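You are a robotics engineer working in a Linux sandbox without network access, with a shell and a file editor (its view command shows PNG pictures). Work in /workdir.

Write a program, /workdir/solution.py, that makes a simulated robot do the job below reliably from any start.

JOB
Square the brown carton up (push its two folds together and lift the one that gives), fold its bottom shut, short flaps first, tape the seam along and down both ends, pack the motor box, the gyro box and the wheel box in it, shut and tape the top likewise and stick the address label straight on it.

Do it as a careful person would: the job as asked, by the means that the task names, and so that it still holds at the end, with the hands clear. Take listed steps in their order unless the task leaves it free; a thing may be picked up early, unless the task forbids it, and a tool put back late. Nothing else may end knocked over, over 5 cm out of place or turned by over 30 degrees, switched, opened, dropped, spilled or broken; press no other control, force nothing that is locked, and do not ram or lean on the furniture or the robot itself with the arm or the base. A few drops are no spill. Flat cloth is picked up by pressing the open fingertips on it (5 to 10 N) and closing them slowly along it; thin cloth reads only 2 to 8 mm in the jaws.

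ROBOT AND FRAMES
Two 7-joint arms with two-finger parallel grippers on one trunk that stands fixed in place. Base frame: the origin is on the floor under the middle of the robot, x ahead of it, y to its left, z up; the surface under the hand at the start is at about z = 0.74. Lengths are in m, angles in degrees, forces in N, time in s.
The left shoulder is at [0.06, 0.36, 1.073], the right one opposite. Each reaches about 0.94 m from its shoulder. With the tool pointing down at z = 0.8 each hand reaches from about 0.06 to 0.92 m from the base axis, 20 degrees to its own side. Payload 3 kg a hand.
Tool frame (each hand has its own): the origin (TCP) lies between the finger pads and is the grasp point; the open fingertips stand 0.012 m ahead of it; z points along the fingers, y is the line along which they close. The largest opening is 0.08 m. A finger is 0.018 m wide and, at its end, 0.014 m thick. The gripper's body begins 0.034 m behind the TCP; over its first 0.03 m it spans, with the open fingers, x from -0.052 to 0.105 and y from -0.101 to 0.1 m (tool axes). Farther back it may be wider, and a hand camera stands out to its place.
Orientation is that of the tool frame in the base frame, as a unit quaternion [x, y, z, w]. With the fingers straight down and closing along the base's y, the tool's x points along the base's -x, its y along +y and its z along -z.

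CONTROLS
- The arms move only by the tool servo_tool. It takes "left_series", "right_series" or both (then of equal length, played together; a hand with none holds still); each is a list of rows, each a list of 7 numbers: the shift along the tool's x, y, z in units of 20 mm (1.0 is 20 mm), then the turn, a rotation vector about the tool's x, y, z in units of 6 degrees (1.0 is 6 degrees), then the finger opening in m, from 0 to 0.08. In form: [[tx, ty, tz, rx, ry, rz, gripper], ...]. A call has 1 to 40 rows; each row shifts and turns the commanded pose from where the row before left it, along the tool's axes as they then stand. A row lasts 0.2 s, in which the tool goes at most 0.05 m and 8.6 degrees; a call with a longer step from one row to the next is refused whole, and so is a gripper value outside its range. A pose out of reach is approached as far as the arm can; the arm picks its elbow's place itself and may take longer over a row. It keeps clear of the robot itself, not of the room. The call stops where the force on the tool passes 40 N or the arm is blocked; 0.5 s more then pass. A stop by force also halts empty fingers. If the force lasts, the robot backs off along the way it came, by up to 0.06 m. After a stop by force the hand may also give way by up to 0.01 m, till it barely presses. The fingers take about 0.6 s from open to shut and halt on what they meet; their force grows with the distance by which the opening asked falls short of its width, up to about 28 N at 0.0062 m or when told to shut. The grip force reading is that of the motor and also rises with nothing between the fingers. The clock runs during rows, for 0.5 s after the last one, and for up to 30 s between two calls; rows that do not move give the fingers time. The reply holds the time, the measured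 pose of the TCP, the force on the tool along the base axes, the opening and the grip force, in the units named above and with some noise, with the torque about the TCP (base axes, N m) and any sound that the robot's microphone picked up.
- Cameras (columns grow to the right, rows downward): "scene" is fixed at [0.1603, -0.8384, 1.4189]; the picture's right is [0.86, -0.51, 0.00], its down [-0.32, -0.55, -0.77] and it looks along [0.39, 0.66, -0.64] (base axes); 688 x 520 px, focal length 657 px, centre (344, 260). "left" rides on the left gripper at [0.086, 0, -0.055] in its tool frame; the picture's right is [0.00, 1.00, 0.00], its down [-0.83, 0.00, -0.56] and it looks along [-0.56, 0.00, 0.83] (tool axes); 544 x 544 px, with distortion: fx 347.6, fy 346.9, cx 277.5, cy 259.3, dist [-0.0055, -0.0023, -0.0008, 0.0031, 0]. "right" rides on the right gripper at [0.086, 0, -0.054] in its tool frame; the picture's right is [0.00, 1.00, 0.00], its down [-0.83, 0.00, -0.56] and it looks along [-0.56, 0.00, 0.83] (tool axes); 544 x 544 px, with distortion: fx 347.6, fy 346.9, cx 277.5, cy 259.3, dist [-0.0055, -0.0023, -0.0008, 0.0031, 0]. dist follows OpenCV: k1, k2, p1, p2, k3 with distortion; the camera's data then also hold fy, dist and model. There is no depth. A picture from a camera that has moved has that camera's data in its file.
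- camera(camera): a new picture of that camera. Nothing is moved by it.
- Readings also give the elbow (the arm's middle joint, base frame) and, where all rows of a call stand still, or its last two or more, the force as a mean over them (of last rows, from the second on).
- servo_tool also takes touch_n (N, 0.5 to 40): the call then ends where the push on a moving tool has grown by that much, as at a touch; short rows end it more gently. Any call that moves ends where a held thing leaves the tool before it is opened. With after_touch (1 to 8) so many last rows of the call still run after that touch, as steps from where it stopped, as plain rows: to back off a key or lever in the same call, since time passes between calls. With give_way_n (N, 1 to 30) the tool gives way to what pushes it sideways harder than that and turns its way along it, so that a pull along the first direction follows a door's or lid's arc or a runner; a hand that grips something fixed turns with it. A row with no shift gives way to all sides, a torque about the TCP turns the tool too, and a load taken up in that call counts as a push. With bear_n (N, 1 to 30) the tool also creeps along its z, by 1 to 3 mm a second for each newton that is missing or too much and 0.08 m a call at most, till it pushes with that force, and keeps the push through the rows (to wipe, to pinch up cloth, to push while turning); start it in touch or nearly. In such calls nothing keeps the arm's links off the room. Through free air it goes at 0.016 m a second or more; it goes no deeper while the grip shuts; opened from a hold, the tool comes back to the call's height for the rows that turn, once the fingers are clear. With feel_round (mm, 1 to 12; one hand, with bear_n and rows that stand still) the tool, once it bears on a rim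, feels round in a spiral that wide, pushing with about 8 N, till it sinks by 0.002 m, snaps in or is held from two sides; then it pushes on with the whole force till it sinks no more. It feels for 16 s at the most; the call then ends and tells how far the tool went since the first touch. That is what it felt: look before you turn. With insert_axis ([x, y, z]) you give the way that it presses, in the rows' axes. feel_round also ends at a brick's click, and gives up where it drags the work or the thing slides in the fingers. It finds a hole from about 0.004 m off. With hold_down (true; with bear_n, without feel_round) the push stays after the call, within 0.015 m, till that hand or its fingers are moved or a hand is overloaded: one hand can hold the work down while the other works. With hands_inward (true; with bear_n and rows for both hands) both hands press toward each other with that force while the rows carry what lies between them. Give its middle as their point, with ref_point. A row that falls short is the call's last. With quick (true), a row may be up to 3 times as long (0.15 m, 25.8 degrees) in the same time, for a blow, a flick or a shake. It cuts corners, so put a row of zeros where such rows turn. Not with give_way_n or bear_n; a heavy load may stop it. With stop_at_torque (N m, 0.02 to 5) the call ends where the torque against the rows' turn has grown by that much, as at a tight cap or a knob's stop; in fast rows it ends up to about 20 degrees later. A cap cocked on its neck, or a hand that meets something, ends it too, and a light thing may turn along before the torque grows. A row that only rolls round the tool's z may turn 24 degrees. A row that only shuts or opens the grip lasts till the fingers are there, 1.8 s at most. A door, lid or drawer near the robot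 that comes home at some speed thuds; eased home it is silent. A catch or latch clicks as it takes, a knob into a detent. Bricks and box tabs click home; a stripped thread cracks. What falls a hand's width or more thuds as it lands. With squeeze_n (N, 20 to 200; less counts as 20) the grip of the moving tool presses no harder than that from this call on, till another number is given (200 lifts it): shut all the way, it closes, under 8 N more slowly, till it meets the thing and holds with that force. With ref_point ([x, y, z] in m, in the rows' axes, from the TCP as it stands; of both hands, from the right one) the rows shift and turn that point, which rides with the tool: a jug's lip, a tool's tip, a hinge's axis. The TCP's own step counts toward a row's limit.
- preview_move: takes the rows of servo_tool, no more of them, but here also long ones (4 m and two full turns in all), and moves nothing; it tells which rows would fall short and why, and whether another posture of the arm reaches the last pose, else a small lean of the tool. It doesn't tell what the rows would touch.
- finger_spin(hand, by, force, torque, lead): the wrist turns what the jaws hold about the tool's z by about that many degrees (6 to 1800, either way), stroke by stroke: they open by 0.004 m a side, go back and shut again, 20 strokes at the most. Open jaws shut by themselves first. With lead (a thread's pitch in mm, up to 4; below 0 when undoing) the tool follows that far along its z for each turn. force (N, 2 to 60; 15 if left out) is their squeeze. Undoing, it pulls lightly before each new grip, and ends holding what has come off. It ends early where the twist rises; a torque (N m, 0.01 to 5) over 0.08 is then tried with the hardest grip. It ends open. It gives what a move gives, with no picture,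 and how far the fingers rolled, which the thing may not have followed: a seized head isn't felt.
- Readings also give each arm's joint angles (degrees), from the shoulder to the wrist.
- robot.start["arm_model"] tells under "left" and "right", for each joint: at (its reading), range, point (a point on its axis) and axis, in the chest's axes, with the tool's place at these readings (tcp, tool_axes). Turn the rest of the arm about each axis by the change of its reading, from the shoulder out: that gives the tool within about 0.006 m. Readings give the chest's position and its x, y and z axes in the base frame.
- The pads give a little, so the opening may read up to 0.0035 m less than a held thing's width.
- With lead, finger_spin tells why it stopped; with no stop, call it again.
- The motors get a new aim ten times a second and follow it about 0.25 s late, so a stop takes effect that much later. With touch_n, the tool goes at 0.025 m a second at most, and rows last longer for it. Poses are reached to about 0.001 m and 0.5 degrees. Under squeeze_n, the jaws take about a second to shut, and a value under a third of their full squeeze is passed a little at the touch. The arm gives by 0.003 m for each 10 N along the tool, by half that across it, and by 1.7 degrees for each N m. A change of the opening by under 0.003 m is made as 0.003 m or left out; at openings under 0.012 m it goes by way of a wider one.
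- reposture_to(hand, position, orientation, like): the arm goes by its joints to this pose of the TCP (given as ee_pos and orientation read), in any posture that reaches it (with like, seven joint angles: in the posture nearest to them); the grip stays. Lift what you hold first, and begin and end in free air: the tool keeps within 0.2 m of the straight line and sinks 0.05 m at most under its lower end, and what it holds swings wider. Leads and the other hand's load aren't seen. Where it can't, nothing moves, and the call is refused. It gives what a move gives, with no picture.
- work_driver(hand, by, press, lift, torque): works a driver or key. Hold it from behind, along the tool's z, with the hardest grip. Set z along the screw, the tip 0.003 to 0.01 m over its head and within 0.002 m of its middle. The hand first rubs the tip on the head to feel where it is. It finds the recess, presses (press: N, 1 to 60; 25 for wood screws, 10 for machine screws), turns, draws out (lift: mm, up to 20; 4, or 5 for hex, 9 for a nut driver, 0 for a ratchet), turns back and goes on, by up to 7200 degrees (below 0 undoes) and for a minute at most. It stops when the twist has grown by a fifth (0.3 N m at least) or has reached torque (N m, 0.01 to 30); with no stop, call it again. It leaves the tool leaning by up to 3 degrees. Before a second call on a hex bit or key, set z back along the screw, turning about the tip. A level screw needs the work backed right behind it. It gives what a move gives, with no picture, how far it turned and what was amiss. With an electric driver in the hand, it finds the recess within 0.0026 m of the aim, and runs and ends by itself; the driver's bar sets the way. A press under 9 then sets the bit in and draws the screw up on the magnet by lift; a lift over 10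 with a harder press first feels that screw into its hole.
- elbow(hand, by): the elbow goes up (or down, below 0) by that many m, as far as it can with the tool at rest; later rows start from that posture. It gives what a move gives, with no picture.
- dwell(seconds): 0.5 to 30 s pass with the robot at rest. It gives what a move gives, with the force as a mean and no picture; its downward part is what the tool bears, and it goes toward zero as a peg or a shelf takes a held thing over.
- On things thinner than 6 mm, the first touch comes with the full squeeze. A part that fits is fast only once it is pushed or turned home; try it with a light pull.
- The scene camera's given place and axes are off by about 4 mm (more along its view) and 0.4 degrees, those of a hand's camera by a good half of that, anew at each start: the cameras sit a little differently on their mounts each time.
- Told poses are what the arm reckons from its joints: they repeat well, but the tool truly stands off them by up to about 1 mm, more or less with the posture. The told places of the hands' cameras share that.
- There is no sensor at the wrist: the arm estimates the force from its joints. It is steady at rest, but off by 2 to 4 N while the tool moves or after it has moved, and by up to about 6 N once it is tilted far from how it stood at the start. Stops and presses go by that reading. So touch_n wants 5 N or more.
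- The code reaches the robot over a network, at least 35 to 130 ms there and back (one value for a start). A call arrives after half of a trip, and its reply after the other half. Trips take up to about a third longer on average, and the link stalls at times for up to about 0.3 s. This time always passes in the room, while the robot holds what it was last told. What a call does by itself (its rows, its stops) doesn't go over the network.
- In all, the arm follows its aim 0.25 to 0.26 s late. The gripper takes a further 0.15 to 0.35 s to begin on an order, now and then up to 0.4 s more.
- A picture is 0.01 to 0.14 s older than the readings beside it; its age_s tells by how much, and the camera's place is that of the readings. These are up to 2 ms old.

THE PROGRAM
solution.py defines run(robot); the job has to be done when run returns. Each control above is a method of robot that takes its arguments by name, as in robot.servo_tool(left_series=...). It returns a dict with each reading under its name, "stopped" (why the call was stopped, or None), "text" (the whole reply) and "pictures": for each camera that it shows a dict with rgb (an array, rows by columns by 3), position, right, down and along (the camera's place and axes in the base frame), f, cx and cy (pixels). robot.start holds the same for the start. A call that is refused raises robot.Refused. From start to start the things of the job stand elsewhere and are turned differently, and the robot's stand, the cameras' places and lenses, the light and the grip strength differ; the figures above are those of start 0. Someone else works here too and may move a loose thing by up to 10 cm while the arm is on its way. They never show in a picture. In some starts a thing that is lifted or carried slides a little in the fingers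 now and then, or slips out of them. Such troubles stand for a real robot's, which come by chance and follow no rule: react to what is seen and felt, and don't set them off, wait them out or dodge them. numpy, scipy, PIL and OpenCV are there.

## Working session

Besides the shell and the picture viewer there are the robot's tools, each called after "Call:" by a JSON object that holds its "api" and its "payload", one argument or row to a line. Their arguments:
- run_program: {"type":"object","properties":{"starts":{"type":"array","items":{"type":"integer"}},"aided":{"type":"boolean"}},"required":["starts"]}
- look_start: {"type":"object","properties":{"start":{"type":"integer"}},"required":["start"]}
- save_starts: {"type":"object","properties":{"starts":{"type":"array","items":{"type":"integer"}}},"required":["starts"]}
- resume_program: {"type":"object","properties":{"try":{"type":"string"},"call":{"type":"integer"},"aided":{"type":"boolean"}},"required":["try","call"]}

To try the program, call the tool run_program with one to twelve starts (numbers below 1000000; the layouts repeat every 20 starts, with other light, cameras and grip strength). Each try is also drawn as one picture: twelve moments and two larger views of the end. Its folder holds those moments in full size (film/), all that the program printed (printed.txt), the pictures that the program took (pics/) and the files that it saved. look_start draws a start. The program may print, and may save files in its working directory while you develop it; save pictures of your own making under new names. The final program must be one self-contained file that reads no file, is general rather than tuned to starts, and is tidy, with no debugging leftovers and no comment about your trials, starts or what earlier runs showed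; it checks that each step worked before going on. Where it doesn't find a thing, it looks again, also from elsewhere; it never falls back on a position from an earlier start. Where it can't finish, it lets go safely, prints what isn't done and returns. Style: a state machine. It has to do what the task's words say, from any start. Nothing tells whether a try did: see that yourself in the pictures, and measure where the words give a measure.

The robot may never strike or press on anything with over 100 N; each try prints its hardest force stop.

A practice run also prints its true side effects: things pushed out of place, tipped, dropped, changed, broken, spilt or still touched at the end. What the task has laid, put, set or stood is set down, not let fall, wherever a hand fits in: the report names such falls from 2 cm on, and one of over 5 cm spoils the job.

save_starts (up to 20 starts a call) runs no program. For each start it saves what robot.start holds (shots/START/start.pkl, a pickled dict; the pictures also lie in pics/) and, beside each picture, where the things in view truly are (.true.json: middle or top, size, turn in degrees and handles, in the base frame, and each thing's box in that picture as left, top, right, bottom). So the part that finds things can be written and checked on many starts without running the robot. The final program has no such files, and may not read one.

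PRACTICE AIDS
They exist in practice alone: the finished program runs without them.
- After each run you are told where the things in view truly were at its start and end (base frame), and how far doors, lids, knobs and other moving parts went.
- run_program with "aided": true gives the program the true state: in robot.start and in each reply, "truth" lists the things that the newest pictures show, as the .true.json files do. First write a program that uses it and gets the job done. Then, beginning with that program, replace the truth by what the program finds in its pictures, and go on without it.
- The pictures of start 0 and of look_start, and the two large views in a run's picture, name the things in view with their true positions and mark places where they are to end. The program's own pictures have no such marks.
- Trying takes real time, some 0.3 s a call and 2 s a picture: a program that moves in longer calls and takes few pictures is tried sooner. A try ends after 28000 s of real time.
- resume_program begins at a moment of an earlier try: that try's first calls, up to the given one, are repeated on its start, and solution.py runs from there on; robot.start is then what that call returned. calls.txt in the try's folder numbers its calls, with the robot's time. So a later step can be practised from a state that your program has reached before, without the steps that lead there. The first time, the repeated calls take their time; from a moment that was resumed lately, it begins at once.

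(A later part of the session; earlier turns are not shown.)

```bash
cd /workdir; cat src/e_room.py
```

```text
# ---------------------------------------------------------------- where there is room

def frame_points(low, high, step):
    """Points along the edges of a box."""
    lines = [np.linspace(a, b, math.ceil((b - a) / step) + 1) for a, b in zip(low, high)]
    points = np.stack(np.meshgrid(*lines), -1).reshape(-1, 3)
    return points[(np.isclose(points, low) | np.isclose(points, high)).sum(1) >= 2]


def hand_points(opening):
    return np.vstack([frame_points(low, high, max(0.016, 0.45 * np.subtract(high, low).min())) for low, high in hand_parts(opening)])


def swept(frame, beats, opening):
    """The outlines of the hands at all those beats."""
    return np.vstack([(frame @ pose)(hand_points(opening)) for beat in beats for pose in beat.values()])


def underside(*clouds):
    """The lowest of those points in each small square of the table."""
    points = np.vstack(clouds)
    points = points[np.argsort(points[:, 2])]
    return points[np.unique(np.round(points[:, :2] / 0.008), axis=0, return_index=True)[1]]


def footprint(half_x, half_y):
    """Points on the table, closely along a rectangle's rim and more sparsely within."""
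    inner = np.meshgrid(span(-half_x, half_x, 0.025), span(-half_y, half_y, 0.025), [TABLE])
    return np.vstack([frame_points((-half_x, -half_y, TABLE), (half_x, half_y, TABLE), 0.01),
                      np.stack(inner, -1).reshape(-1, 3)])


def grid(xs, ys):
    """Shifts on the table, a centimetre apart, within those two ranges."""
    return np.stack(np.meshgrid(*(np.arange(low, high + 0.005, 0.01) for low, high in (xs, ys)), [0]), -1).reshape(-1, 3)


def level(pose):
    return place(*pose.p[:2], 0, pose.yaw)


def between(stops):
    """Poses close together on the way through those stops."""
    return [a.blend(b, share) for a, b in zip(stops, stops[1:])
            for share in span(0, 1, 1 / max(np.linalg.norm(b.p - a.p) / 0.012, a.angle_to(b) / 4, 1))]


class Block(NamedTuple):
    """An upright prism on the table: a rectangle about the pose, widened by a radius."""
    pose: Pose
    half: tuple
    top: float
    radius: float = 0.0

    def clearance(self, points, shifts=ORIGIN[None]):
        """How near those points come, for each of the shifts."""
        points = points[points[:, 2] < TABLE + self.top + ENOUGH]
        offsets = (points[:, :2] - self.pose.p[:2]) @ self.pose.R[:2, :2]
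        x, y = (np.abs(offsets[:, i] + shifts[:, :2] @ self.pose.R[:2, i:i + 1]) - self.half[i] for i in (0, 1))
        aside = np.hypot(np.maximum(x, 0), np.maximum(y, 0)) + np.minimum(np.maximum(x, y), 0) - self.radius
        above = points[:, 2] - TABLE - self.top
        distance = np.hypot(np.maximum(aside, 0), np.maximum(above, 0)) + np.minimum(np.maximum(aside, above), 0)
        return distance.min(1, initial=ENOUGH)


class Plan(NamedTuple):
    way: list
    points: np.ndarray  # all that moves there, in the base frame
    score: float


ENOUGH, SCANT = 0.02, 0.006  # clearances: more than the one is no better, less than the other is a risk
SHIFT_COST = 0.009  # the clearance that it is worth to leave a box where it lies


def worth(clearance):
    return clearance + 3 * np.minimum(clearance - SCANT, 0)


class Room:
    """What stands on the table, as last seen, and the choice of places for the work."""

    def __init__(self, front, left, leaflet, gun, feeder, boxes):
        self.front, self.left, self.leaflet = front, left, leaflet
        self.gun, self.feeder, self.boxes = gun, feeder, boxes
        self.right = gun.p[1] - 0.07

    def box_blocks(self, but=None):
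        return [Block(box, BOXES[name][:2] / 2, BOXES[name][2]) for name, box in self.boxes.items() if name != but]

    def clearance(self, points, shifts=ORIGIN[None], also=()):
        """How near those points come to anything but the boxes, for each of the shifts."""
        gun = self.gun
        blocks = [Block(self.feeder, (0.059, 0.06), 0.077), Block(self.feeder @ place(-0.06, 0, 0), (0.023, 0.03), 0.079),
                  Block(gun @ place(*ROLL), (0, 0), 0.058, ROLL_RADIUS), Block(gun @ place(-0.035, 0, 0), (0.066, 0.012), 0.043),
                  Block(gun @ place(0.11, -0.02, 0), (0.097, 0.026), 0.058),
                  Block(place(0.6, self.right - 0.5, 0), (0.5, 0.5), 0.06), *also]
        facing = self.leaflet.R @ vec(-cos(LEAFLET_LEAN), 0, sin(LEAFLET_LEAN))
        ahead = ((points - self.leaflet.p) @ facing).min() + shifts @ facing
        return np.min([ahead] + [block.clearance(points, shifts) for block in blocks], 0)

    def on_table(self, points, shifts):
        """How far those points stay from the table's edges, for each of the shifts."""
        return np.minimum(points[:, 0].min() + shifts[:, 0] - self.front, self.left - points[:, 1].max() - shifts[:, 1])

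    def judge(self, points, shifts, least, tidying):
        """The worth of the clearance; while tidying, a box in the way counts as the cost of shifting it."""
        least, cost = np.minimum(least, self.clearance(points, shifts)), 0
        for block in self.box_blocks():
            clear = block.clearance(points, shifts)
            shifted = tidying & (clear < SCANT)
            least, cost = np.where(shifted, least, np.minimum(least, clear)), cost + SHIFT_COST * shifted
        return worth(least) - cost

    def places(self, body, feet, shifts, yaws, dislike, tidying, count=1):
        """The best places for a body that stands on those feet."""
        found = []
        for yaw in yaws:
            turn = twist(Z, yaw)
            score = self.judge(turn(body), shifts, self.on_table(turn(feet), shifts), tidying) - dislike(shifts, yaw)
            found += [(score[i], turn.shifted(shifts[i])) for i in np.argsort(-score)[:max(1, count // 4)]]
        found.sort(key=lambda entry: -entry[0])
        return [Plan([pose], pose(body), score) for score, pose in found[:count]]

    def place_to_square(self, flat, tidying=False):
        """The way of the flat carton to where both hands can get at its folds."""
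        flat, sheet = level(flat), footprint(FLAT_LENGTH, FLAT_WIDTH)
        body = underside(sheet, swept(place(0, 0, TABLE), [at_both_folds()], 0.04))
        feet = np.vstack([footprint(FLAT_LENGTH - 0.01, 0.05), footprint(FLAT_LENGTH + 0.025, 0.03)])

        def dislike(shifts, yaw):
            x, y = shifts.T[:2]
            cramped = np.maximum(0.44 + 0.002 * max(-95 - yaw, 0) - x, 0) + np.maximum(x - 0.6, 0) + np.maximum(np.abs(y + 0.21) - 0.11, 0)
            effort = np.linalg.norm(shifts - flat.p, axis=1) + 0.002 * abs(wrap(yaw - flat.yaw))
            return 0.04 * effort + 0.3 * cramped + 4e-5 * max(abs(yaw - TIP_YAW) - 7, 0)

        here, = self.places(body, feet, flat.p[None], [flat.yaw], dislike, tidying)
        plans = [Plan([], here.points, here.score + 0.002)] if -124 < flat.yaw < -36 else []
        lies_free = self.judge(flat(sheet), ORIGIN[None], SCANT, False)[0]
        for plan in self.places(body, feet, grid((0.42, 0.6), (-0.32, -0.1)), range(-122, -36, 5), dislike, tidying, 40):
            goal = plan.way[0]
            for way in ([goal], [Pose(goal.p, flat.R), goal], [Pose(flat.p, goal.R), goal]):
                trail = np.vstack([pose(sheet) for pose in between([flat, *way])])
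                squeeze = self.judge(trail, ORIGIN[None], SCANT, False)[0] - lies_free
                plans.append(Plan(way, underside(plan.points, trail), plan.score + min(squeeze, 0) / 2 - 1e-4 * len(way)))
        return max(plans, key=lambda plan: plan.score)

    def place_to_tip(self, tube, tidying=False):
        """Where the tube is taken from the sides: as it lies, if that will do."""
        tube, sheet = level(tube), footprint(0.1, FLAT_WIDTH)
        body = underside(sheet, swept(place(0, 0, ON_SIDE), [tube_clamp(0), tube_clamp(0.018)], CLAMP_OPENING))
        dislike = lambda shifts, yaw: awkward_tip(shifts, yaw) + 0.02 * np.linalg.norm(shifts - tube.p, axis=1)
        best, = self.places(body, sheet * vec(1, 0.5, 1), grid((0.45, 0.58), (-0.3, -0.06)), (-98, TIP_YAW, -86), dislike, tidying)
        here, = self.places(body, sheet * vec(1, 0.5, 1), tube.p[None], [tube.yaw], dislike, tidying)
        return here if here.score > best.score - 0.008 else best

    def place_to_stand(self, tidying=False):
        """Where the tube is stood on its top flaps and can be turned round."""
        body = underside(footprint(0.11, 0.08), circle(0.125) + TABLE * Z,
                         swept(place(0, 0, ON_FLAPS) @ twist(X, -90), [tube_clamp(0), tube_clamp(0.018)], CLAMP_OPENING))
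        dislike = lambda shifts, yaw: awkward_tip(shifts, yaw) + 0.02 * np.linalg.norm(shifts - WORK_MIDDLE, axis=1)
        return self.places(body, circle(0.115), grid((0.45, 0.58), (-0.31, -0.06)), (-98, TIP_YAW, -86), dislike, tidying)[0]

    def bench(self, end, tidying=False):
        """Where the carton stands while that end is shut and taped."""
        carton = place(0, 0, ON_FLAPS if end == "bottom" else ON_BOTTOM)
        gun = np.vstack([ROLL + circle(ROLL_RADIUS) + side * 0.029 * Z for side in (-1, 1)] + [ROLLER + circle(0.012)])
        clouds = [footprint(0.1, 0.072), (carton @ gun_at(LENGTH + 0.025, LID - TAIL, FAR_LEAN))(gun)]
        if end == "bottom":
            clouds += [circle(0.125) + TABLE * Z,
                       swept(carton @ twist(Y, 180), [side_clamp(-45, 0), side_clamp(-45, 0.02)], 0.06)]
        else:
            clouds += [swept(carton, [side_clamp(30, 0), side_clamp(30, 0.02), on_long_flaps(-75), in_long_flaps(-85)], 0.06)]
        hand_work = [Block(self.gun, (0.04, 0.102), 0.0)]
        if end == "top":
            hand_work.append(Block(self.feeder @ place(-0.155, -0.015, 0), (0.095, 0.045), 0.0))

        def dislike(shifts, yaw):
            x, y = (shifts - WORK_MIDDLE).T[:2]
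            spare = yaw - handy_yaw(shifts)
            askew = 0.0008 * np.maximum(np.abs(spare) - 2, 0) + 0.004 * np.maximum(-spare - (3 if end == "bottom" else 8), 0)
            near_end, handle_end = (np.hypot(*(shifts - turned(Z, yaw) @ (back * X) - SHOULDER[RIGHT]).T[:2]) for back in (LENGTH, 0.34))
            cramped = (np.maximum(0.35 - near_end, 0) + 0.3 * np.maximum(-0.045 - x, 0)
                       + (1 if end == "bottom" else 0.2) * np.maximum(0.163 - handle_end, 0))
            arms_crossed = np.maximum(0.67 * x - 0.77 * y + 0.0036 * yaw - 0.175, 0)
            in_the_way = sum(ENOUGH - block.clearance(twist(Z, yaw)(clouds[0]), shifts) for block in hand_work)
            return askew + cramped + arms_crossed + in_the_way + 0.03 * np.hypot(x, y)

        return self.places(underside(*clouds), footprint(0.11, 0.08), grid((0.45, 0.58), (-0.31, -0.05)), range(-6, 28, 3), dislike, tidying)[0]

    def grasps(self, name, box, carton, shifts=ORIGIN[None]):
        """Both ways round to take that box, each with the hand's clearance for each of the shifts."""
        size, found = BOXES[name], []
        for frame in (box, box @ twist(Z, 180)):
            hand = place(*frame.p[:2], TABLE + size[2] / 2, frame.yaw) @ box_grip(size)
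            clear = self.clearance(underside(hand(hand_points(size[1] + GRASP_SLACK))), shifts,
                                   self.box_blocks(name) + [open_carton(carton)])
            found.append((hand, clear - strain(LEFT, hand.shifted(shifts.mean(0)))))
        return found

    def grasp(self, name, carton):
        hand, clear = max(self.grasps(name, self.boxes[name], carton), key=lambda grasp: grasp[1][0])
        return hand, clear[0]

    def box_in_the_way(self, flat):
        """A box that would hinder the work or cannot be taken where it lies, and how to shift it."""
        square = self.place_to_square(flat, True)
        later = [self.place_to_tip([flat, *square.way][-1] @ TUBE_ON_FLAT, True), self.place_to_stand(True),
                 self.bench("bottom", True), self.bench("top", True)]
        needed, carton = np.vstack([plan.points for plan in later]), later[-1].way[0]
        sheet = level(flat)(footprint(FLAT_LENGTH, FLAT_WIDTH))
        for name, block in zip(self.boxes, self.box_blocks()):
            if (min(block.clearance(needed)[0], self.grasp(name, carton)[1] + 0.002) < SCANT
                    or block.clearance(square.points)[0] < min(SCANT, block.clearance(sheet)[0] - 0.002)):
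                shift = self.shift_of(name, carton, underside(needed, square.points), Block(flat, (FLAT_LENGTH, FLAT_WIDTH), 0.011))
                if shift:
                    return name, *shift
        return None

    def box_hemmed_in(self, name, carton):
        """How to shift that box, if it cannot be taken where it lies."""
        if self.grasp(name, carton)[1] < SCANT / 2:
            return self.shift_of(name, carton, level(carton)(footprint(0.1, 0.072)), open_carton(carton))
        return None

    def shift_of(self, name, carton, keep_clear, obstacle):
        """The way to slide a box to where it is out of the way and can be taken, with the touch and opening for it."""
        size, box = BOXES[name], level(self.boxes[name])
        body, blocks = footprint(*size[:2] / 2), self.box_blocks(name) + [obstacle]
        touches = [(touch, opening, underside(touch(hand_points(opening)))) for touch, opening in box_touches(size)]
        shifts = grid((box.p[0] - 0.16, box.p[0] + 0.16), (box.p[1] - 0.08, box.p[1] + 0.16))
        goals = []
        for by in range(-90, 91, 15):
            turn = twist(Z, box.yaw + by)
            least = np.min([self.clearance(turn(body), shifts, blocks), self.on_table(turn(body), shifts),
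                            Block(turn, size[:2] / 2, size[2]).clearance(keep_clear, -shifts),
                            np.maximum(*(clear for _, clear in self.grasps(name, turn, carton, shifts)))], 0)
            score = worth(least) - 0.06 * np.linalg.norm(shifts - box.p, axis=1) - 5e-5 * abs(by)
            goals += [(score[i], turn.shifted(shifts[i])) for i in np.argsort(-score)[:6]]
        options = []
        lies_free = min(self.clearance(box(body), also=blocks)[0], SCANT)
        for score, goal in goals:
            way = [box, *between([box, goal])]
            trail = self.clearance(np.vstack([pose(body) for pose in way]), also=blocks)[0] - lies_free
            for touch, opening, hand in touches:
                clear = self.clearance(np.vstack([pose(hand) for pose in way[::3] + way[-1:]]), also=blocks)[0]
                if clear > SCANT / 2:
                    clear -= max(strain(LEFT, pose @ touch) for pose in (box, goal))
                    options.append((score + 3 * min(trail, 0) + worth(min(clear, 0.01)) + 0.04 * opening - 0.01 * touch.R[2, 2], [box, goal], touch, opening))
        return max(options, key=lambda option: option[0], default=())[1:]


WORK_MIDDLE = vec(0.52, -0.17, 0)
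TIP_YAW = -92
TUBE_ON_FLAT = place(-0.03, 0, ON_SIDE - TABLE)


def handy_yaw(points):
    """The yaw of a seam there from which on the right arm has room for the gun at its near end."""
    x, y = (points - WORK_MIDDLE).T[:2]
    return 16 - 115 * x + 55 * y - 180 * y ** 2


def awkward_tip(shifts, yaw):
    """How much the wrists are cramped when they tip the tube there."""
    x, y = shifts.T[:2]
    outside = np.maximum(0.47 - x, 0) + np.maximum(x - 0.58, 0) + np.maximum(np.abs(y + 0.17) - 0.12, 0)
    return 0.4 * outside + 0.0015 * np.maximum(np.abs(yaw - TIP_YAW - 35 * (y + 0.19)) - 6, 0)


def strain(hand, pose):
    """A cost, as a loss of clearance, for a wrist far from the middle of its range."""
    angle = abs(wrist_angle(hand, pose)[0] - WRIST_MIDDLE)
    return 1e-5 * angle + 0.002 * max(angle - 135, 0)


def open_carton(carton):
    return Block(carton, (0.102, 0.128), 0.16)
```

```bash
cd /workdir; head -c 16000 src/f_job.py
```

```text
# ---------------------------------------------------------------- the job

def station(x, z, lean, lever=0.0):
    return vec(x, z, lean, lever)


class Roller:
    """Leads the tape gun's roller over the carton and learns from its touch where it truly is.

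    A station tells where the roller is, how the gun leans, and by what angle the hand is turned on beyond that.
    That levers the handle in the jaws, which is the only way to press hard enough on an end wall.
    """

    def __init__(self, arms, carton, grip, start):
        self.arms, self.carton, self.grip, self.station = arms, carton, grip, station(*start)
        self.skew = np.clip(handy_yaw(carton.p) - carton.yaw, 0, 12)
        self.slid = 0.0  # how much farther the gun sticks out of the hand than it should
        self.rest = ORIGIN  # what give reads in free air
        self.gap = arms.gap(RIGHT)
        self.lever = np.interp(arms.reading[RIGHT + "_finger_force"], (20, 29), (17, 6))

    def go(self, *stops):
        """Through those stations; after a stop it goes on from where it is, once."""
        stops = [station(*stop) for stop in stops]
        way = [self.carton @ gun_at(x, z, lean, self.skew) @ self.grip.shifted(-self.slid * X) @ twist(Z, lever)
               for x, z, lean, lever in close_stations(self.station, *stops)]
        self.station = stops[-1]
        try:
            self.arms.move({RIGHT: way + way[-1:]})
        except Lost:
            raise
        except Trouble:
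            reached = min(range(len(way)), key=lambda i: np.linalg.norm(way[i].p - self.arms.aim[RIGHT].p))
            self.arms.move({RIGHT: way[reached:] + way[-1:]}, step=0.004)

    def give(self):
        """How far the roller stays behind its aim, in the carton's axes."""
        roller = self.grip.inverse()(ROLLER)
        return (self.arms.pose(RIGHT)(roller) - self.arms.aim[RIGHT](roller)) @ self.carton.R - self.rest

    def bear(self, give):
        """Presses the roller on the lid till the arm and the jaws together give by that much."""
        for _ in range(7):
            levered = (self.arms.gap(RIGHT) - self.gap) / FINGER_WIDTH
            excess = self.give()[2] + levered * abs((gun_at(*self.station[:3]) @ self.grip).p[0] - self.station[0]) - give
            if abs(excess) < 0.001:
                return
            self.slid += np.clip(excess, -0.0055, 0.012) / cos(self.station[2])
            self.go(self.station + station(-0.0015, 0, 0))
        raise Trouble("the roller did not find the lid")

    def roll_on_wall(self, x, start, stop, lean):
        """Rolls from start to stop on an end wall, ever harder till the tape is heard to unwind."""
        for _ in range(3):
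            self.go((x, start, lean, np.sign(x) * (self.lever - 4)))
            self.arms.heard = ""
            self.go((x, stop, lean, np.sign(x) * self.lever))
            if "rip" in self.arms.heard:
                return
            self.lever += 4
        raise Trouble("the tape did not stick")

    def climb(self, goal):
        """Leads the roller over the far edge to that x: upward while it is held back, else onward."""
        for _ in range(14):
            if self.give()[0] > 0.003:
                self.slid += 0.003
                self.go(self.station)
            elif self.station[0] > goal:
                self.go(self.station - station(0.004, 0, 0))
            else:
                return
        raise Trouble("the roller did not get over the edge")

    def cut(self):
        """Tips the gun forward till its blade is heard to part the tape."""
        x, z, lean, lever = self.station
        self.arms.heard = ""
        for by in range(8, 29, 4):
            self.go((x, z - 0.0004 * (by + 2), lean + by, lever - by / 8))
            if "snap" in self.arms.heard:
                return
        raise Trouble("the tape was not cut")

    def leave(self):
        """Takes the gun off the carton, up and to the right."""
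        x, z, lean, _ = self.station
        clear = x + math.copysign(0.022, x) * (z < LID)
        self.go((clear, z, lean), (clear, LID + 0.05, 0.6 * lean), (np.clip(x, -LENGTH, LENGTH), LID + 0.08, 0))
        self.arms.shift([RIGHT], vec(-x, -0.15, 0))


STEPS = ("square the carton up", "fold the bottom shut", "tape the bottom", *(f"pack the {name}" for name in BOXES),
         "fold the top shut", "tape the top", "stick the label on")
PACKING = {"motor box": (-1, 0.005), "gyro box": (-1, 0.0225), "wheel box": (1, 0.0)}  # the end and the hand's height
MOST_TROUBLES = 4  # in one state at one stage of the job


class Job:
    """The state machine. A state looks, checks the step before it, does its own and returns the next state.

    After trouble the job goes on with self.fallback, which is the same state unless that has named another.
    """

    def __init__(self, robot):
        self.arms = Arms(robot)
        self.mount_errors = dict.fromkeys(HANDS, ORIGIN)
        self.whites = dict.fromkeys(HANDS)
        self.room = self.flat = self.tube = self.carton = self.flaps = self.bench = self.fallback = None
        self.end = "bottom"
        self.done = set()
        self.visits, self.troubles = Counter(), Counter()
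        self.visit = 0

    def run(self):
        state = self.survey
        while state:
            state = self.step(state)
        self.let_go()
        undone = [step for step in STEPS if step not in self.done]
        print("Not done: " + ", ".join(undone) + "." if undone else "The job is done.")

    def step(self, state):
        stage = state.__name__, self.end, sum(step.startswith("pack") for step in self.done)
        self.visits[stage] += 1
        self.visit, self.fallback = self.visits[stage], state
        try:
            return state()
        except Trouble as trouble:
            print(f"{state.__name__}: {trouble}")
            self.troubles[stage] += 1
            return self.fallback if self.troubles[stage] < MOST_TROUBLES else None

    def let_go(self):
        """Sets down what a hand still holds and takes the hands away."""
        arms = self.arms
        with suppress(Trouble):
            for hand in filter(arms.holds, HANDS):
                arms.shift([hand], (TABLE + 0.012 - arms.aim[hand].p[2]) * Z, touch_n=6)
                arms.grip(hand, min(arms.gap(hand) + 0.02, 0.08))
        with suppress(Trouble):
            arms.park()

    # -- looking

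    def picture(self, hand):
        arms = self.arms
        arms.dwell(0.5)
        view = View(arms.robot.camera(camera=hand)["pictures"][hand], arms.pose(hand), arms.gap(hand), self.whites[hand])
        self.whites[hand] = view.white
        return view.correct(self.mount_errors[hand])

    def look(self, viewpoints):
        self.arms.travel({hand: within_reach(hand, pose) for hand, pose in viewpoints.items()}, opening=0.08)
        return [self.picture(hand) for hand in viewpoints]

    def seek(self, viewpoints, finder):
        """What the finder sees from the first of a few viewpoints that shows it."""
        for attempt in range(2):
            with suppress(Unseen):
                return finder(self.look(viewpoints(attempt)))
        return finder(self.look(viewpoints(2)))

    def see(self, hand, shape, last_seen):
        return self.seek(lambda attempt: {hand: above(last_seen(shape.mark), attempt)},
                         lambda views: find_near(views, shape, last_seen))

    def see_flat(self):
        self.flat = self.seek(lambda attempt: {RIGHT: above(self.flat.p + 0.03 * X, attempt)}, find_flat)
        return self.flat

    def see_tube(self):
        guess = self.tube
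        self.tube, shear = self.seek(lambda attempt: around(guess, attempt), lambda views: find_tube(views, guess))
        expect(abs(shear) < 12, "the carton is not square")
        return self.tube

    def see_carton(self):
        for _ in range(2):
            guess = self.carton
            self.carton, self.flaps = self.seek(lambda attempt: around(guess, attempt),
                                                lambda views: find_carton(views, guess, self.flaps))
            if apart(guess, self.carton) < 0.04:
                break
        return self.carton

    def check(self, condition, trouble, fallback):
        if not condition:
            self.fallback = fallback
            raise Trouble(trouble)

    # -- moving

    def work(self, frame, beats, **options):
        return self.arms.move(at(frame, beats), **options)

    def reach(self, frame, beat, **options):
        self.arms.travel({hand: frame @ pose for hand, pose in beat.items()}, **options)

    def carry(self, frames, beat, **options):
        """Moves a frame through those poses while the hands keep their places in it."""
        self.arms.move({hand: [frame @ pose for frame in frames] for hand, pose in beat.items()}, **options)

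    def check_clamp(self):
        expect(self.arms.squeeze() > 0.002, "the carton is not between the hands", Lost)

    def slide(self, hand, way, touch):
        """From just above, presses the fingertips on a thing and draws it along; touch is the hand's pose in its frame."""
        self.carry([way[0].shifted(0.003 * Z)], {hand: touch}, step=0.012)
        self.carry([way[0].shifted(-0.005 * Z)], {hand: touch}, step=0.003)
        self.carry([frame.shifted(-0.005 * Z) for frame in between(way)], {hand: touch})
        self.arms.shift([hand], 0.04 * Z, step=0.015)

    def shift_box(self, name, way, touch, opening):
        self.arms.travel({LEFT: (way[0] @ touch).shifted(0.05 * Z)}, opening=opening)
        find_again([self.picture(LEFT)], box_shape(name), self.room.boxes[name])
        self.slide(LEFT, way, touch)
        self.room.boxes[name] = self.see(LEFT, box_shape(name), way[-1])

    # -- states: making ready

    def survey(self):
        aside = (0, 0.05, -0.05)[(self.visit - 1) % 3]
        views = []
        for x, elevation in ((0.45, 84), (0.66, 78)):
            views += self.look({hand: viewpoint(vec(x, y + aside, TABLE), 180, elevation, 0.5)
                                for hand, y in ((LEFT, 0.06), (RIGHT, -0.34))})
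        for hand, own in zip(HANDS, (views[0::2], views[1::2])):
            error = find_mount_error(own)
            self.mount_errors[hand] = self.mount_errors[hand] + error
            for view in own:
                view.correct(error)
        front, left = find_table(views)
        self.flat = find_flat(views)
        self.room = Room(front, left, find_leaflet(views, front), find(views, GUN, WORK_X, (-0.7, -0.2)),
                         find(views, FEEDER, WORK_X, (-0.25, 0.35)),
                         {name: find(views, box_shape(name), WORK_X, (-0.3, 0.35)) for name in BOXES})
        self.arms.park()
        return self.make_room

    def make_room(self):
        self.fallback = self.survey
        shift = self.visit <= 6 and self.room.box_in_the_way(self.flat)
        if not shift:
            self.arms.park([LEFT])
            return self.place_flat
        self.shift_box(*shift)
        return self.make_room

    def place_flat(self):
        self.fallback = self.survey
        flat = self.see_flat()
        way = [level(flat), *self.room.place_to_square(flat).way]
        if apart(flat, way[-1]) < 0.004 and flat.angle_to(way[-1]) < 2 or self.visit > 6:
            return self.square_up
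        touch = Pose(vec(0, 0, TABLE + 0.023), turned(Z, -way[0].blend(way[-1], 0.5).yaw) @ DOWN)
        self.arms.travel({RIGHT: (way[0] @ touch).shifted(0.05 * Z)}, opening=0.08)
        find_again([self.picture(RIGHT)], FLAT, flat, 0.025)
        last = way[-1].p - way[-2].p
        beyond = place(*(way[-1].p + last * 0.003 / max(np.linalg.norm(last), 0.003)),
                       way[-1].yaw + np.clip(wrap(way[-1].yaw - way[0].yaw), -3, 3))
        self.slide(RIGHT, way + [beyond], touch)
        self.flat = way[-1].shifted(TABLE * Z)
        return self.place_flat

    # -- states: squaring the carton and standing it up

    def square_up(self):
        arms, flat = self.arms, self.flat
        self.fallback = self.survey
        self.reach(flat.shifted(0.05 * Z), at_both_folds(), opening=0.04)
        find_again([self.picture(hand) for hand in HANDS], FLAT, flat)
        self.work(flat.shifted(0.008 * Z), [at_both_folds()], step=0.02)
        self.work(flat, [at_both_folds()], step=0.003)
        self.work(flat, [{LEFT: backstop(-0.007)}], step=0.0015, touch_n=6)
        floor = (flat.inverse() @ arms.aim[LEFT]).p[2] - backstop().p[2] + 0.0003
        self.work(flat, [{LEFT: backstop(floor), RIGHT: at_fold(0.138, 0.0082)}], step=0.004)
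        self.tube, self.fallback = flat @ TUBE_ON_FLAT, self.place_tube
        for stretch in ((2, 48, 2), (48, 58, 1), (58, 68, 1), (68, 98, 2)):
            beats = [{LEFT: backstop(floor + rise), RIGHT: at_fold(x, z)} for x, z, rise in map(opening_arc, span(*stretch))]
            try:
                self.work(flat, beats)
            except Trouble:
                self.work(flat, beats, step=0.002)
        away = [beats[-1][LEFT].shifted(by) for by in (-0.02 * X, -0.03 * X + 0.08 * Z, -0.03 * X + 0.125 * Z)]
        self.work(flat, [{LEFT: pose} for pose in (*away, on_top_wall(95, floor + 0.02))], step=0.03)
        self.work(flat, [{LEFT: on_top_wall(95, floor)}], step=0.004)
        self.work(flat, [{RIGHT: beats[-1][RIGHT].shifted(by)} for by in (0.004 * X + 0.008 * Z, 0.04 * X + 0.06 * Z)], step=0.008)
        self.work(flat, [{LEFT: on_top_wall(angle, floor)} for angle in span(95, 133, 2)])
        arms.dwell(10)
        self.work(flat, [{LEFT: on_top_wall(angle, floor + 0.008 * ramp(angle, 125, 95))} for angle in span(133, 95, 4)])
        arms.shift([LEFT], 0.05 * Z, step=0.01)
        return self.place_tube

    def place_tube(self):
        self.fallback = self.turn_to_bench if self.carton else self.survey
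        tube = self.see_tube()
        self.done.add("square the carton up")
        self.fallback = self.place_tube
        goal = self.room.place_to_tip(tube).way[0].shifted(ON_SIDE * Z)
        if apart(tube, goal) < 0.004 and tube.angle_to(goal) < 2 or self.visit > 2:
            return self.stand_up
        self.arms.park()
        self.reach(tube, tube_hold(0.025, 0.06), opening=HOLD_OPENING)
        with self.arms.undone_on_trouble():
            self.work(tube, [tube_hold(0.015)], step=0.02)
            self.work(tube, [tube_hold(-0.004)], step=0.004)
            self.check_clamp()
            self.carry(between([tube, tube.shifted(0.09 * Z), goal.shifted(0.09 * Z)]), tube_hold(-0.004))
            self.check_clamp()
            self.work(goal, [tube_hold(-0.004, 0.012)], step=0.012)
            self.work(goal, [tube_hold(-0.004)], step=0.004)
        self.tube = goal
        self.work(goal, [tube_hold(0.015)], step=0.006)
        self.work(goal, [tube_hold(0.025, 0.06)])
        return self.place_tube

    def stand_up(self):
        tube, goal = self.tube, self.room.place_to_stand().way[0].shifted(ON_FLAPS * Z)
        lifted, stood = tube.shifted(0.12 * Z), goal @ twist(X, -90)
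        self.carton, self.flaps, self.fallback = goal @ twist(Z, 180), dict.fromkeys(FLAPS, 0), self.place_tube
        self.arms.park()
        self.reach(tube.shifted(0.1 * Z), tube_clamp(0.03), opening=CLAMP_OPENING)
        with self.arms.undone_on_trouble():
            self.work(tube, [tube_clamp(0.018)], step=0.025)
            self.work(tube, [tube_clamp(-0.004)], step=0.004)
            self.work(lifted, [tube_clamp(-0.004)], step=0.012)
            self.check_clamp()
            self.carry([lifted.blend(goal.shifted(0.08 * Z), share) @ twist(X, -90 * share) for share in span(0, 1, 1 / 18)],
                       tube_clamp(-0.004))
            self.check_clamp()
            self.work(stood.shifted(0.015 * Z), [tube_clamp(-0.004)], step=0.015)
            self.work(stood, [tube_clamp(-0.004)], step=0.005)
        self.fallback = self.turn_to_bench
        self.work(stood, [tube_clamp(0.018)], step=0.006)
        self.work(stood.shifted(0.15 * Z
```

```bash
cd /workdir; tail -c +16001 src/f_job.py
```

```text
), [tube_clamp(0.05)])
        self.arms.park()
        return self.turn_to_bench

    def turn_to_bench(self):
        arms, carton = self.arms, self.see_carton()
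        bench = self.bench = self.bench or self.room.bench("bottom").way[0].shifted(ON_FLAPS * Z)
        if apart(carton, bench) < 0.012 and carton.angle_to(bench) < 5 or self.visit > 4:
            return self.fold_short_flaps
        arms.travel({LEFT: PARK[LEFT], RIGHT: carton @ flap_pinch(0.06)}, opening=0.04)
        with arms.undone_on_trouble():
            self.work(carton, [{RIGHT: flap_pinch()}], step=0.02)
            arms.grip(RIGHT, 0)
            self.carry([carton, *between([carton, bench])], {RIGHT: flap_pinch(0.012)})
            self.work(bench, [{RIGHT: flap_pinch()}], step=0.004)
        self.carton = bench
        arms.grip(RIGHT, 0.025)
        self.work(bench, [{RIGHT: flap_pinch(0.07)}])
        return self.turn_to_bench

    # -- states: shutting an end

    def folded(self, *flaps):
        return all(self.flaps[flap] > 25 for flap in flaps)

    def fold_short_flaps(self):
        arms = self.arms
        carton = self.see_carton() if self.end == "top" or self.visit > 1 else self.carton
        way = [(0.03, 0.042), (0.03, -0.007)]
        if self.end == "bottom":
            way += [(0.026, -0.022), (0.02, -0.03), (0.014, -0.034)]
        arms.park()
        arms.reposture(RIGHT, within_reach(RIGHT, carton @ on_short_flaps(-0.018, 0.19)[RIGHT]), ELBOW_OUT)
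        self.reach(carton, on_short_flaps(-0.018, 0.1), opening=SHORT_OPENING, height=0)
        with arms.undone_on_trouble():
            self.work(carton, [on_short_flaps(-0.016, 0.042)], step=0.02)
            self.work(carton, [on_short_flaps(*stop) for stop in way], step=0.005)
        arms.dwell(6)
        self.work(carton, [on_short_flaps(*stop) for stop in way[::-1]], step=0.008)
        self.work(carton, [on_short_flaps(0.03, 0.055), on_short_flaps(-0.01, 0.1)])
        arms.travel({LEFT: PARK[LEFT]}, height=0)
        self.flaps.update(far=60, near=60)
        return self.fold_long_flaps

    def fold_long_flaps(self):
        arms, carton = self.arms, self.see_carton()
        self.check(self.folded("far", "near"), "a short flap stayed up", self.fold_short_flaps)
        first = max(min(self.flaps["left"], self.flaps["right"], 0) - 14, -85)
        over, beside = on_long_flaps(first, 0.08, 0.018), on_long_flaps(first, 0, 0.018 * ramp(first, -40, -70))
        sweep = [on_long_flaps(angle) for angle in span(first - 1, 55, 5)]
        arms.park()
        if self.end == "bottom":
            self.reach(carton, over, opening=0.06)
            self.work(carton, [beside], step=0.02)
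            self.work(carton, sweep)
        else:
            self.reach(carton, {LEFT: on_both_short_flaps(0.09), RIGHT: over[RIGHT]}, opening=0.08)
            self.work(carton, [{LEFT: on_both_short_flaps(-0.004), RIGHT: beside[RIGHT]}], step=0.008)
            self.work(carton, [{RIGHT: beat[RIGHT]} for beat in sweep])
            self.work(carton, [{LEFT: pose} for pose in (on_both_short_flaps(0.08).shifted(0.07 * Y), over[LEFT], beside[LEFT])], step=0.015)
            self.work(carton, [{LEFT: beat[LEFT]} for beat in sweep])
        self.flaps.update(left=50, right=50)
        self.work(carton, [on_long_flaps(angle) for angle in span(55, 92, 5)])
        arms.dwell(4)
        self.work(carton, [on_long_flaps(angle) for angle in span(92, 30, 10)] + [on_long_flaps(25, 0.08)])
        return self.hold_shut

    # -- states: taping an end

    def hold_shut(self):
        """Holds the long flaps down with the left hand, and looks where that has left the carton."""
        arms, carton = self.arms, self.see_carton()
        self.check(self.folded(*FLAPS), "a long flap stayed up", self.fold_long_flaps)
        arms.park()
        self.reach(carton, {LEFT: across_seam(0.08), RIGHT: across_far_end(0.08)}, opening=0.06)
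        self.work(carton, [{RIGHT: across_far_end(-0.004)}], step=0.007)
        self.work(carton, [{LEFT: across_seam(-0.012)}], step=0.007)
        view, = self.look({RIGHT: from_the_right(carton)})
        for part in hand_parts(arms.gap(LEFT)):
            view.hide(arms.pose(LEFT)(corners(*part)))
        self.carton, flaps = find_carton([view], carton, dict.fromkeys(FLAPS, 90))
        expect(min(flaps.values()) > 70, "the flaps are not held shut")
        self.done.add(f"fold the {self.end} shut")
        return self.take_gun

    def take_gun(self):
        arms, room = self.arms, self.room
        room.gun = self.see(RIGHT, GUN, room.gun)
        arms.travel({RIGHT: (room.gun @ GUN_GRIP).shifted(0.07 * Z)}, opening=0.05)
        room.gun = find_again([self.picture(RIGHT)], GUN, room.gun)
        with arms.undone_on_trouble():
            arms.move({RIGHT: [room.gun @ GUN_GRIP]}, step=0.01)
            arms.grip(RIGHT, 0)
            expect(0.017 < arms.gap(RIGHT) < 0.027, "the tape gun was missed")
            arms.move({RIGHT: gun_raised(room.gun, GUN_GRIP)}, step=0.02)
        return self.tape

    def tape(self):
        arms, carton = self.arms, self.carton
        self.fallback = self.put_gun_back
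        start = (LENGTH + BOARD + 0.03, LID + 0.06, 10)
        arms.travel({RIGHT: (carton @ gun_at(0.08, LID + 0.07, 0) @ GUN_GRIP).shifted(-0.18 * carton.R[:, 1])}, height=1.1)
        arms.move({RIGHT: [carton @ gun_at(*start) @ GUN_GRIP]}, step=0.03)
        grip = find_gun_grip(self.picture(RIGHT))
        expect(grip.angle_to(GUN_GRIP) < 12, "the tape gun has tipped in the fingers")
        roller = Roller(arms, carton, grip, start)
        try:
            self.roll_tape_on(roller)
        finally:
            roller.leave()
        return self.put_gun_back

    def roll_tape_on(self, roller):
        """Up the far end, along the seam and down the near end, while the left hand holds the carton."""
        carton, end, top = self.carton, LENGTH + BOARD, LID
        roller.go((end + 0.028, top - TAIL, FAR_LEAN))
        roller.rest = roller.give()
        roller.roll_on_wall(end + ROLLER_RADIUS, top - TAIL, top - 0.026, FAR_LEAN)
        roller.go((end + ROLLER_RADIUS, top - 0.003, FAR_LEAN, roller.lever + 2))
        roller.slid += CREEP * roller.lever
        roller.go((end + ROLLER_RADIUS, top, FAR_LEAN, 3), (end + 0.007, top + 0.013, FAR_LEAN))
        roller.climb(end - 0.009)
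        roller.go((end - 0.013, top + 0.0065, FAR_LEAN))
        roller.bear(0.0042)
        roller.go((end - 0.075, top + 0.0065, FAR_LEAN))
        self.work(carton, [{LEFT: across_seam(0.05)}], step=0.015)
        way = [across_seam(0.05).shifted(0.1 * Y), beside_seam(0.04).shifted(0.04 * Y), beside_seam(0.01)]
        self.work(carton, [{LEFT: pose} for pose in way], opening=0.08)
        self.work(carton, [{LEFT: beside_seam(-0.009)}], step=0.005)
        roller.go((-0.03, top + 0.007, -10), (-end + 0.025, top + 0.0055, -38), (-end + 0.012, top + 0.0055, -46))
        roller.bear(0.0046)
        roller.go((-end + 0.002, top + 0.0055, -50), (-end - 0.007, top + 0.009, -55), (-end - 0.017, top + 0.004, -55),
                  (-end - 0.015, top - 0.006, -55), (-end - 0.006, top - 0.01, -55, -1))
        roller.roll_on_wall(-end - 0.008, top - 0.018, top - TAIL + 0.004, -55)
        roller.cut()

    def put_gun_back(self):
        arms, gun = self.arms, self.room.gun
        if arms.holds(RIGHT):
            arms.travel({RIGHT: gun_raised(gun, GUN_GRIP)[-1]}, height=1.1)
            grip = find_gun_grip(self.picture(RIGHT)) if self.visit < 3 else GUN_GRIP
            arms.move({RIGHT: gun_raised(gun, grip.shifted(-0.008 * X))[::-1]}, step=0.012)
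            arms.grip(RIGHT, 0.05)
            arms.shift([RIGHT], 0.08 * Z)
        arms.park()
        self.flaps = dict.fromkeys(FLAPS, 90)
        return self.check_tape

    def check_tape(self):
        carton = self.see_carton()
        taped = any(is_taped(self.look(facing_ends(carton, attempt)), carton) for attempt in range(3))
        self.check(taped and min(self.flaps.values()) > 70, "the tape does not hold the seam from end to end", self.hold_shut)
        self.done.add(f"tape the {self.end}")
        return self.turn_over if self.end == "bottom" else self.take_label

    # -- states: packing

    def turn_over(self):
        arms = self.arms
        carton = self.see_carton() if self.visit > 1 else self.carton
        upright, goal = carton @ twist(Y, 180), self.room.bench("top").way[0].shifted(ON_BOTTOM * Z)
        lifted, high = carton.shifted(0.1 * Z), place(0.53, -0.17, 0.985, 10)
        arms.park()
        arms.reposture(LEFT, upright.shifted(0.17 * Z) @ side_clamp(-25, 0.05)[LEFT], WRIST_ACROSS)
        self.reach(upright.shifted(0.07 * Z), side_clamp(-30, 0.04), opening=0.06, height=0)
        with arms.undone_on_trouble():
            self.work(upright, [side_clamp(-45, 0.02)], step=0.02)
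            self.work(upright, [side_clamp(-45, -0.006)], step=0.004)
            self.carry([pose @ twist(Y, 180) for pose in (lifted, high)], side_clamp(-45, -0.006), step=0.015)
            self.check_clamp()
            self.work(high @ twist(Y, 180), [side_clamp(lean, -0.006) for lean in span(-45, -1, 5)])
            self.carry([high @ twist(Y, angle) for angle in span(-180, 0, 6)], side_clamp(-1, -0.006))
            self.work(high, [side_clamp(lean, -0.006) for lean in span(0, 30, 5)])
            self.check_clamp()
            self.carry([goal.shifted(rise * Z) for rise in (0.13, 0.02)], side_clamp(30, -0.006), step=0.015)
            self.work(goal, [side_clamp(30, -0.006)], step=0.004)
        self.carton, self.flaps, self.end, self.fallback = goal, dict.fromkeys(FLAPS, 0), "top", self.splay
        self.work(goal, [side_clamp(30, 0.02)], step=0.006)
        self.work(goal.shifted(0.16 * Z), [side_clamp(30, 0.06)])
        arms.park()
        return self.splay

    def splay(self):
        """Bends the long top flaps outward, so that a hand fits between them."""
        arms, carton = self.arms, self.see_carton()
        arms.park()
        self.reach(carton, in_long_flaps(16, 0.05), opening=0.06)
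        with arms.undone_on_trouble():
            self.work(carton, [in_long_flaps(16)], step=0.01)
            self.work(carton, [in_long_flaps(angle) for angle in span(16, -85, 6)])
        arms.dwell(5)
        self.flaps.update(left=-47, right=-47)
        self.work(carton, [in_long_flaps(angle) for angle in span(-85, -15, 10)] + [in_long_flaps(-15, 0.07)])
        return self.pack

    def pack(self):
        arms, room, carton = self.arms, self.room, self.see_carton()
        self.check(max(self.flaps["left"], self.flaps["right"]) < -25, "a long flap did not stay open", self.splay)
        name = next(iter(room.boxes))
        size, shape, (end, height) = BOXES[name], box_shape(name), PACKING[name]
        arms.park()
        room.boxes[name] = self.see(LEFT, shape, room.boxes[name])
        shift = self.visit <= 3 and room.box_hemmed_in(name, carton)
        if shift:
            self.shift_box(name, *shift)
        arms.travel({LEFT: room.grasp(name, carton)[0].shifted(0.06 * Z)}, opening=size[1] + GRASP_SLACK)
        room.boxes[name] = find_again([self.picture(LEFT)], shape, room.boxes[name])
        hand, clear = room.grasp(name, carton)
        body = (hand.inverse() @ room.boxes[name])(corners(-size / 2, size / 2))
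        with arms.undone_on_trouble():
            arms.move({LEFT: [hand.shifted(0.03 * Z), hand]}, step=0.012)
            arms.grip(LEFT, 0)
            expect(abs(arms.gap(LEFT) - size[1] + 0.002) < 0.005, f"the {name} was missed")
            if clear < SCANT / 2:
                carton, _ = find_carton(self.look({RIGHT: from_the_right(carton)}), carton, self.flaps)
                arms.park([RIGHT])
            arms.travel({LEFT: carton @ in_carton(end, 0.17)}, height=1.0)
            slipped = find_slip(self.picture(LEFT), name, body, [X, Z])(body)
            slid, sunk = (slipped - body)[:, 0].mean(), slipped[:, 2].max() - body[:, 2].max()
            expect(abs(slid) < 0.016 and sunk < 0.02, f"the {name} has slid in the fingers")
            spot = carton @ place(end * np.clip(slid, -0.008, 0.008), 0, 0)
            self.work(spot, [{LEFT: in_carton(end, 0.06)}], step=0.02)
            self.work(spot, [{LEFT: in_carton(end, height + max(sunk - 0.005, 0))}], step=0.005)
        arms.grip(LEFT, size[1] + 0.006)
        self.work(spot, [{LEFT: in_carton(end, 0.16)}], step=0.02)
        box = (carton @ in_carton(end, height + 0.004))(body)
        expect(self.picture(LEFT).shows(name, box), f"the {name} is not in the carton")
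        del room.boxes[name]
        self.done.add(f"pack the {name}")
        return self.pack if room.boxes else self.fold_short_flaps

    # -- states: the label

    def take_label(self):
        arms, room = self.arms, self.room
        arms.park()
        room.feeder = self.see(LEFT, FEEDER, room.feeder)
        arms.travel({LEFT: room.feeder @ LABEL_ON_FEEDER @ on_label(-0.075, 0.05, 38)}, opening=0.06)
        find_again([self.picture(LEFT)], FEEDER, room.feeder)
        label = room.feeder @ LABEL_ON_FEEDER
        with arms.undone_on_trouble():
            self.work(label, [{LEFT: on_label(-0.065, 0.018, 38)}], step=0.015)
            self.work(label, [{LEFT: on_label(-0.031, 0.018, 38)}], step=0.006)
        arms.grip(LEFT, 0)
        self.work(label, [{LEFT: on_label(-0.028, 0.045, 38)}, {LEFT: on_label(-0.02, 0.09, 38)}], step=0.006)
        expect(not self.picture(LEFT).shows("white", label(LABEL / 2 + 0.015 * X)), "the label stayed on the feeder")
        return self.stick_label

    def stick_label(self):
        """Lays the label's free end on the lid."""
        spot = self.carton @ LABEL_ON_CARTON
        self.reach(spot, {LEFT: on_label(-0.011, 0.09, 42)}, height=1.0)
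        way = ((-0.011, 0.063, 42), (-0.021, 0.05, 45), (-0.028, 0.035, 49), (-0.0314, 0.021, 52))
        self.work(spot, [{LEFT: on_label(*stop)} for stop in way], step=0.004)
        return self.release_label

    def release_label(self):
        """Holds the label's free end down with the right hand while the left lets go."""
        arms, spot = self.arms, self.carton @ LABEL_ON_CARTON
        arms.travel({RIGHT: spot @ label_press(0.06, 0.05, 35)}, opening=0.02, height=1.0)
        self.work(spot, [{RIGHT: label_press(0.03, 0.012, 35)}], step=0.01)
        self.work(spot, [{RIGHT: label_press(0.03, -0.004, 35)}], step=0.004)
        arms.grip(LEFT, 0.008)
        self.fallback = self.press_label
        self.work(spot, [{LEFT: on_label(-0.045, 0.024, 52)}, {LEFT: on_label(-0.07, 0.03, 52)}], step=0.004)
        self.work(spot, [{LEFT: on_label(-0.085, 0.05, 52).shifted(0.05 * Y)}, {LEFT: on_label(-0.085, 0.1, 52).shifted(0.17 * Y)}], step=0.02)
        self.work(spot, [{RIGHT: label_press(0.03, 0.03, 35)}], step=0.01)
        return self.press_label

    def press_label(self):
        spot = self.carton @ LABEL_ON_CARTON
        self.arms.park([LEFT])
        self.reach(spot, {RIGHT: label_press(0.033, 0.03)}, opening=0.02, height=0)
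        for x in (0.033, 0.011, -0.011, -0.033):
            self.work(spot, [{RIGHT: label_press(x, z)} for z in (0.012, -0.004, -0.004, 0.012)], step=0.006)
        self.arms.park()
        return self.check_label

    def check_label(self):
        spot = self.see_carton() @ LABEL_ON_CARTON
        self.arms.park([LEFT])
        self.fallback = self.take_label
        label = self.seek(lambda attempt: {RIGHT: above(spot.p, attempt)},
                          lambda views: fit_shape(views, STUCK_LABEL, [spot.p], spot.yaw + span(-90, 90, 6)))
        self.check(abs(wrap(label.yaw - spot.yaw, 180)) < 8, "the label is crooked", None)
        self.done.add("stick the label on")
        return None


def run(robot):
    Job(robot).run()
```

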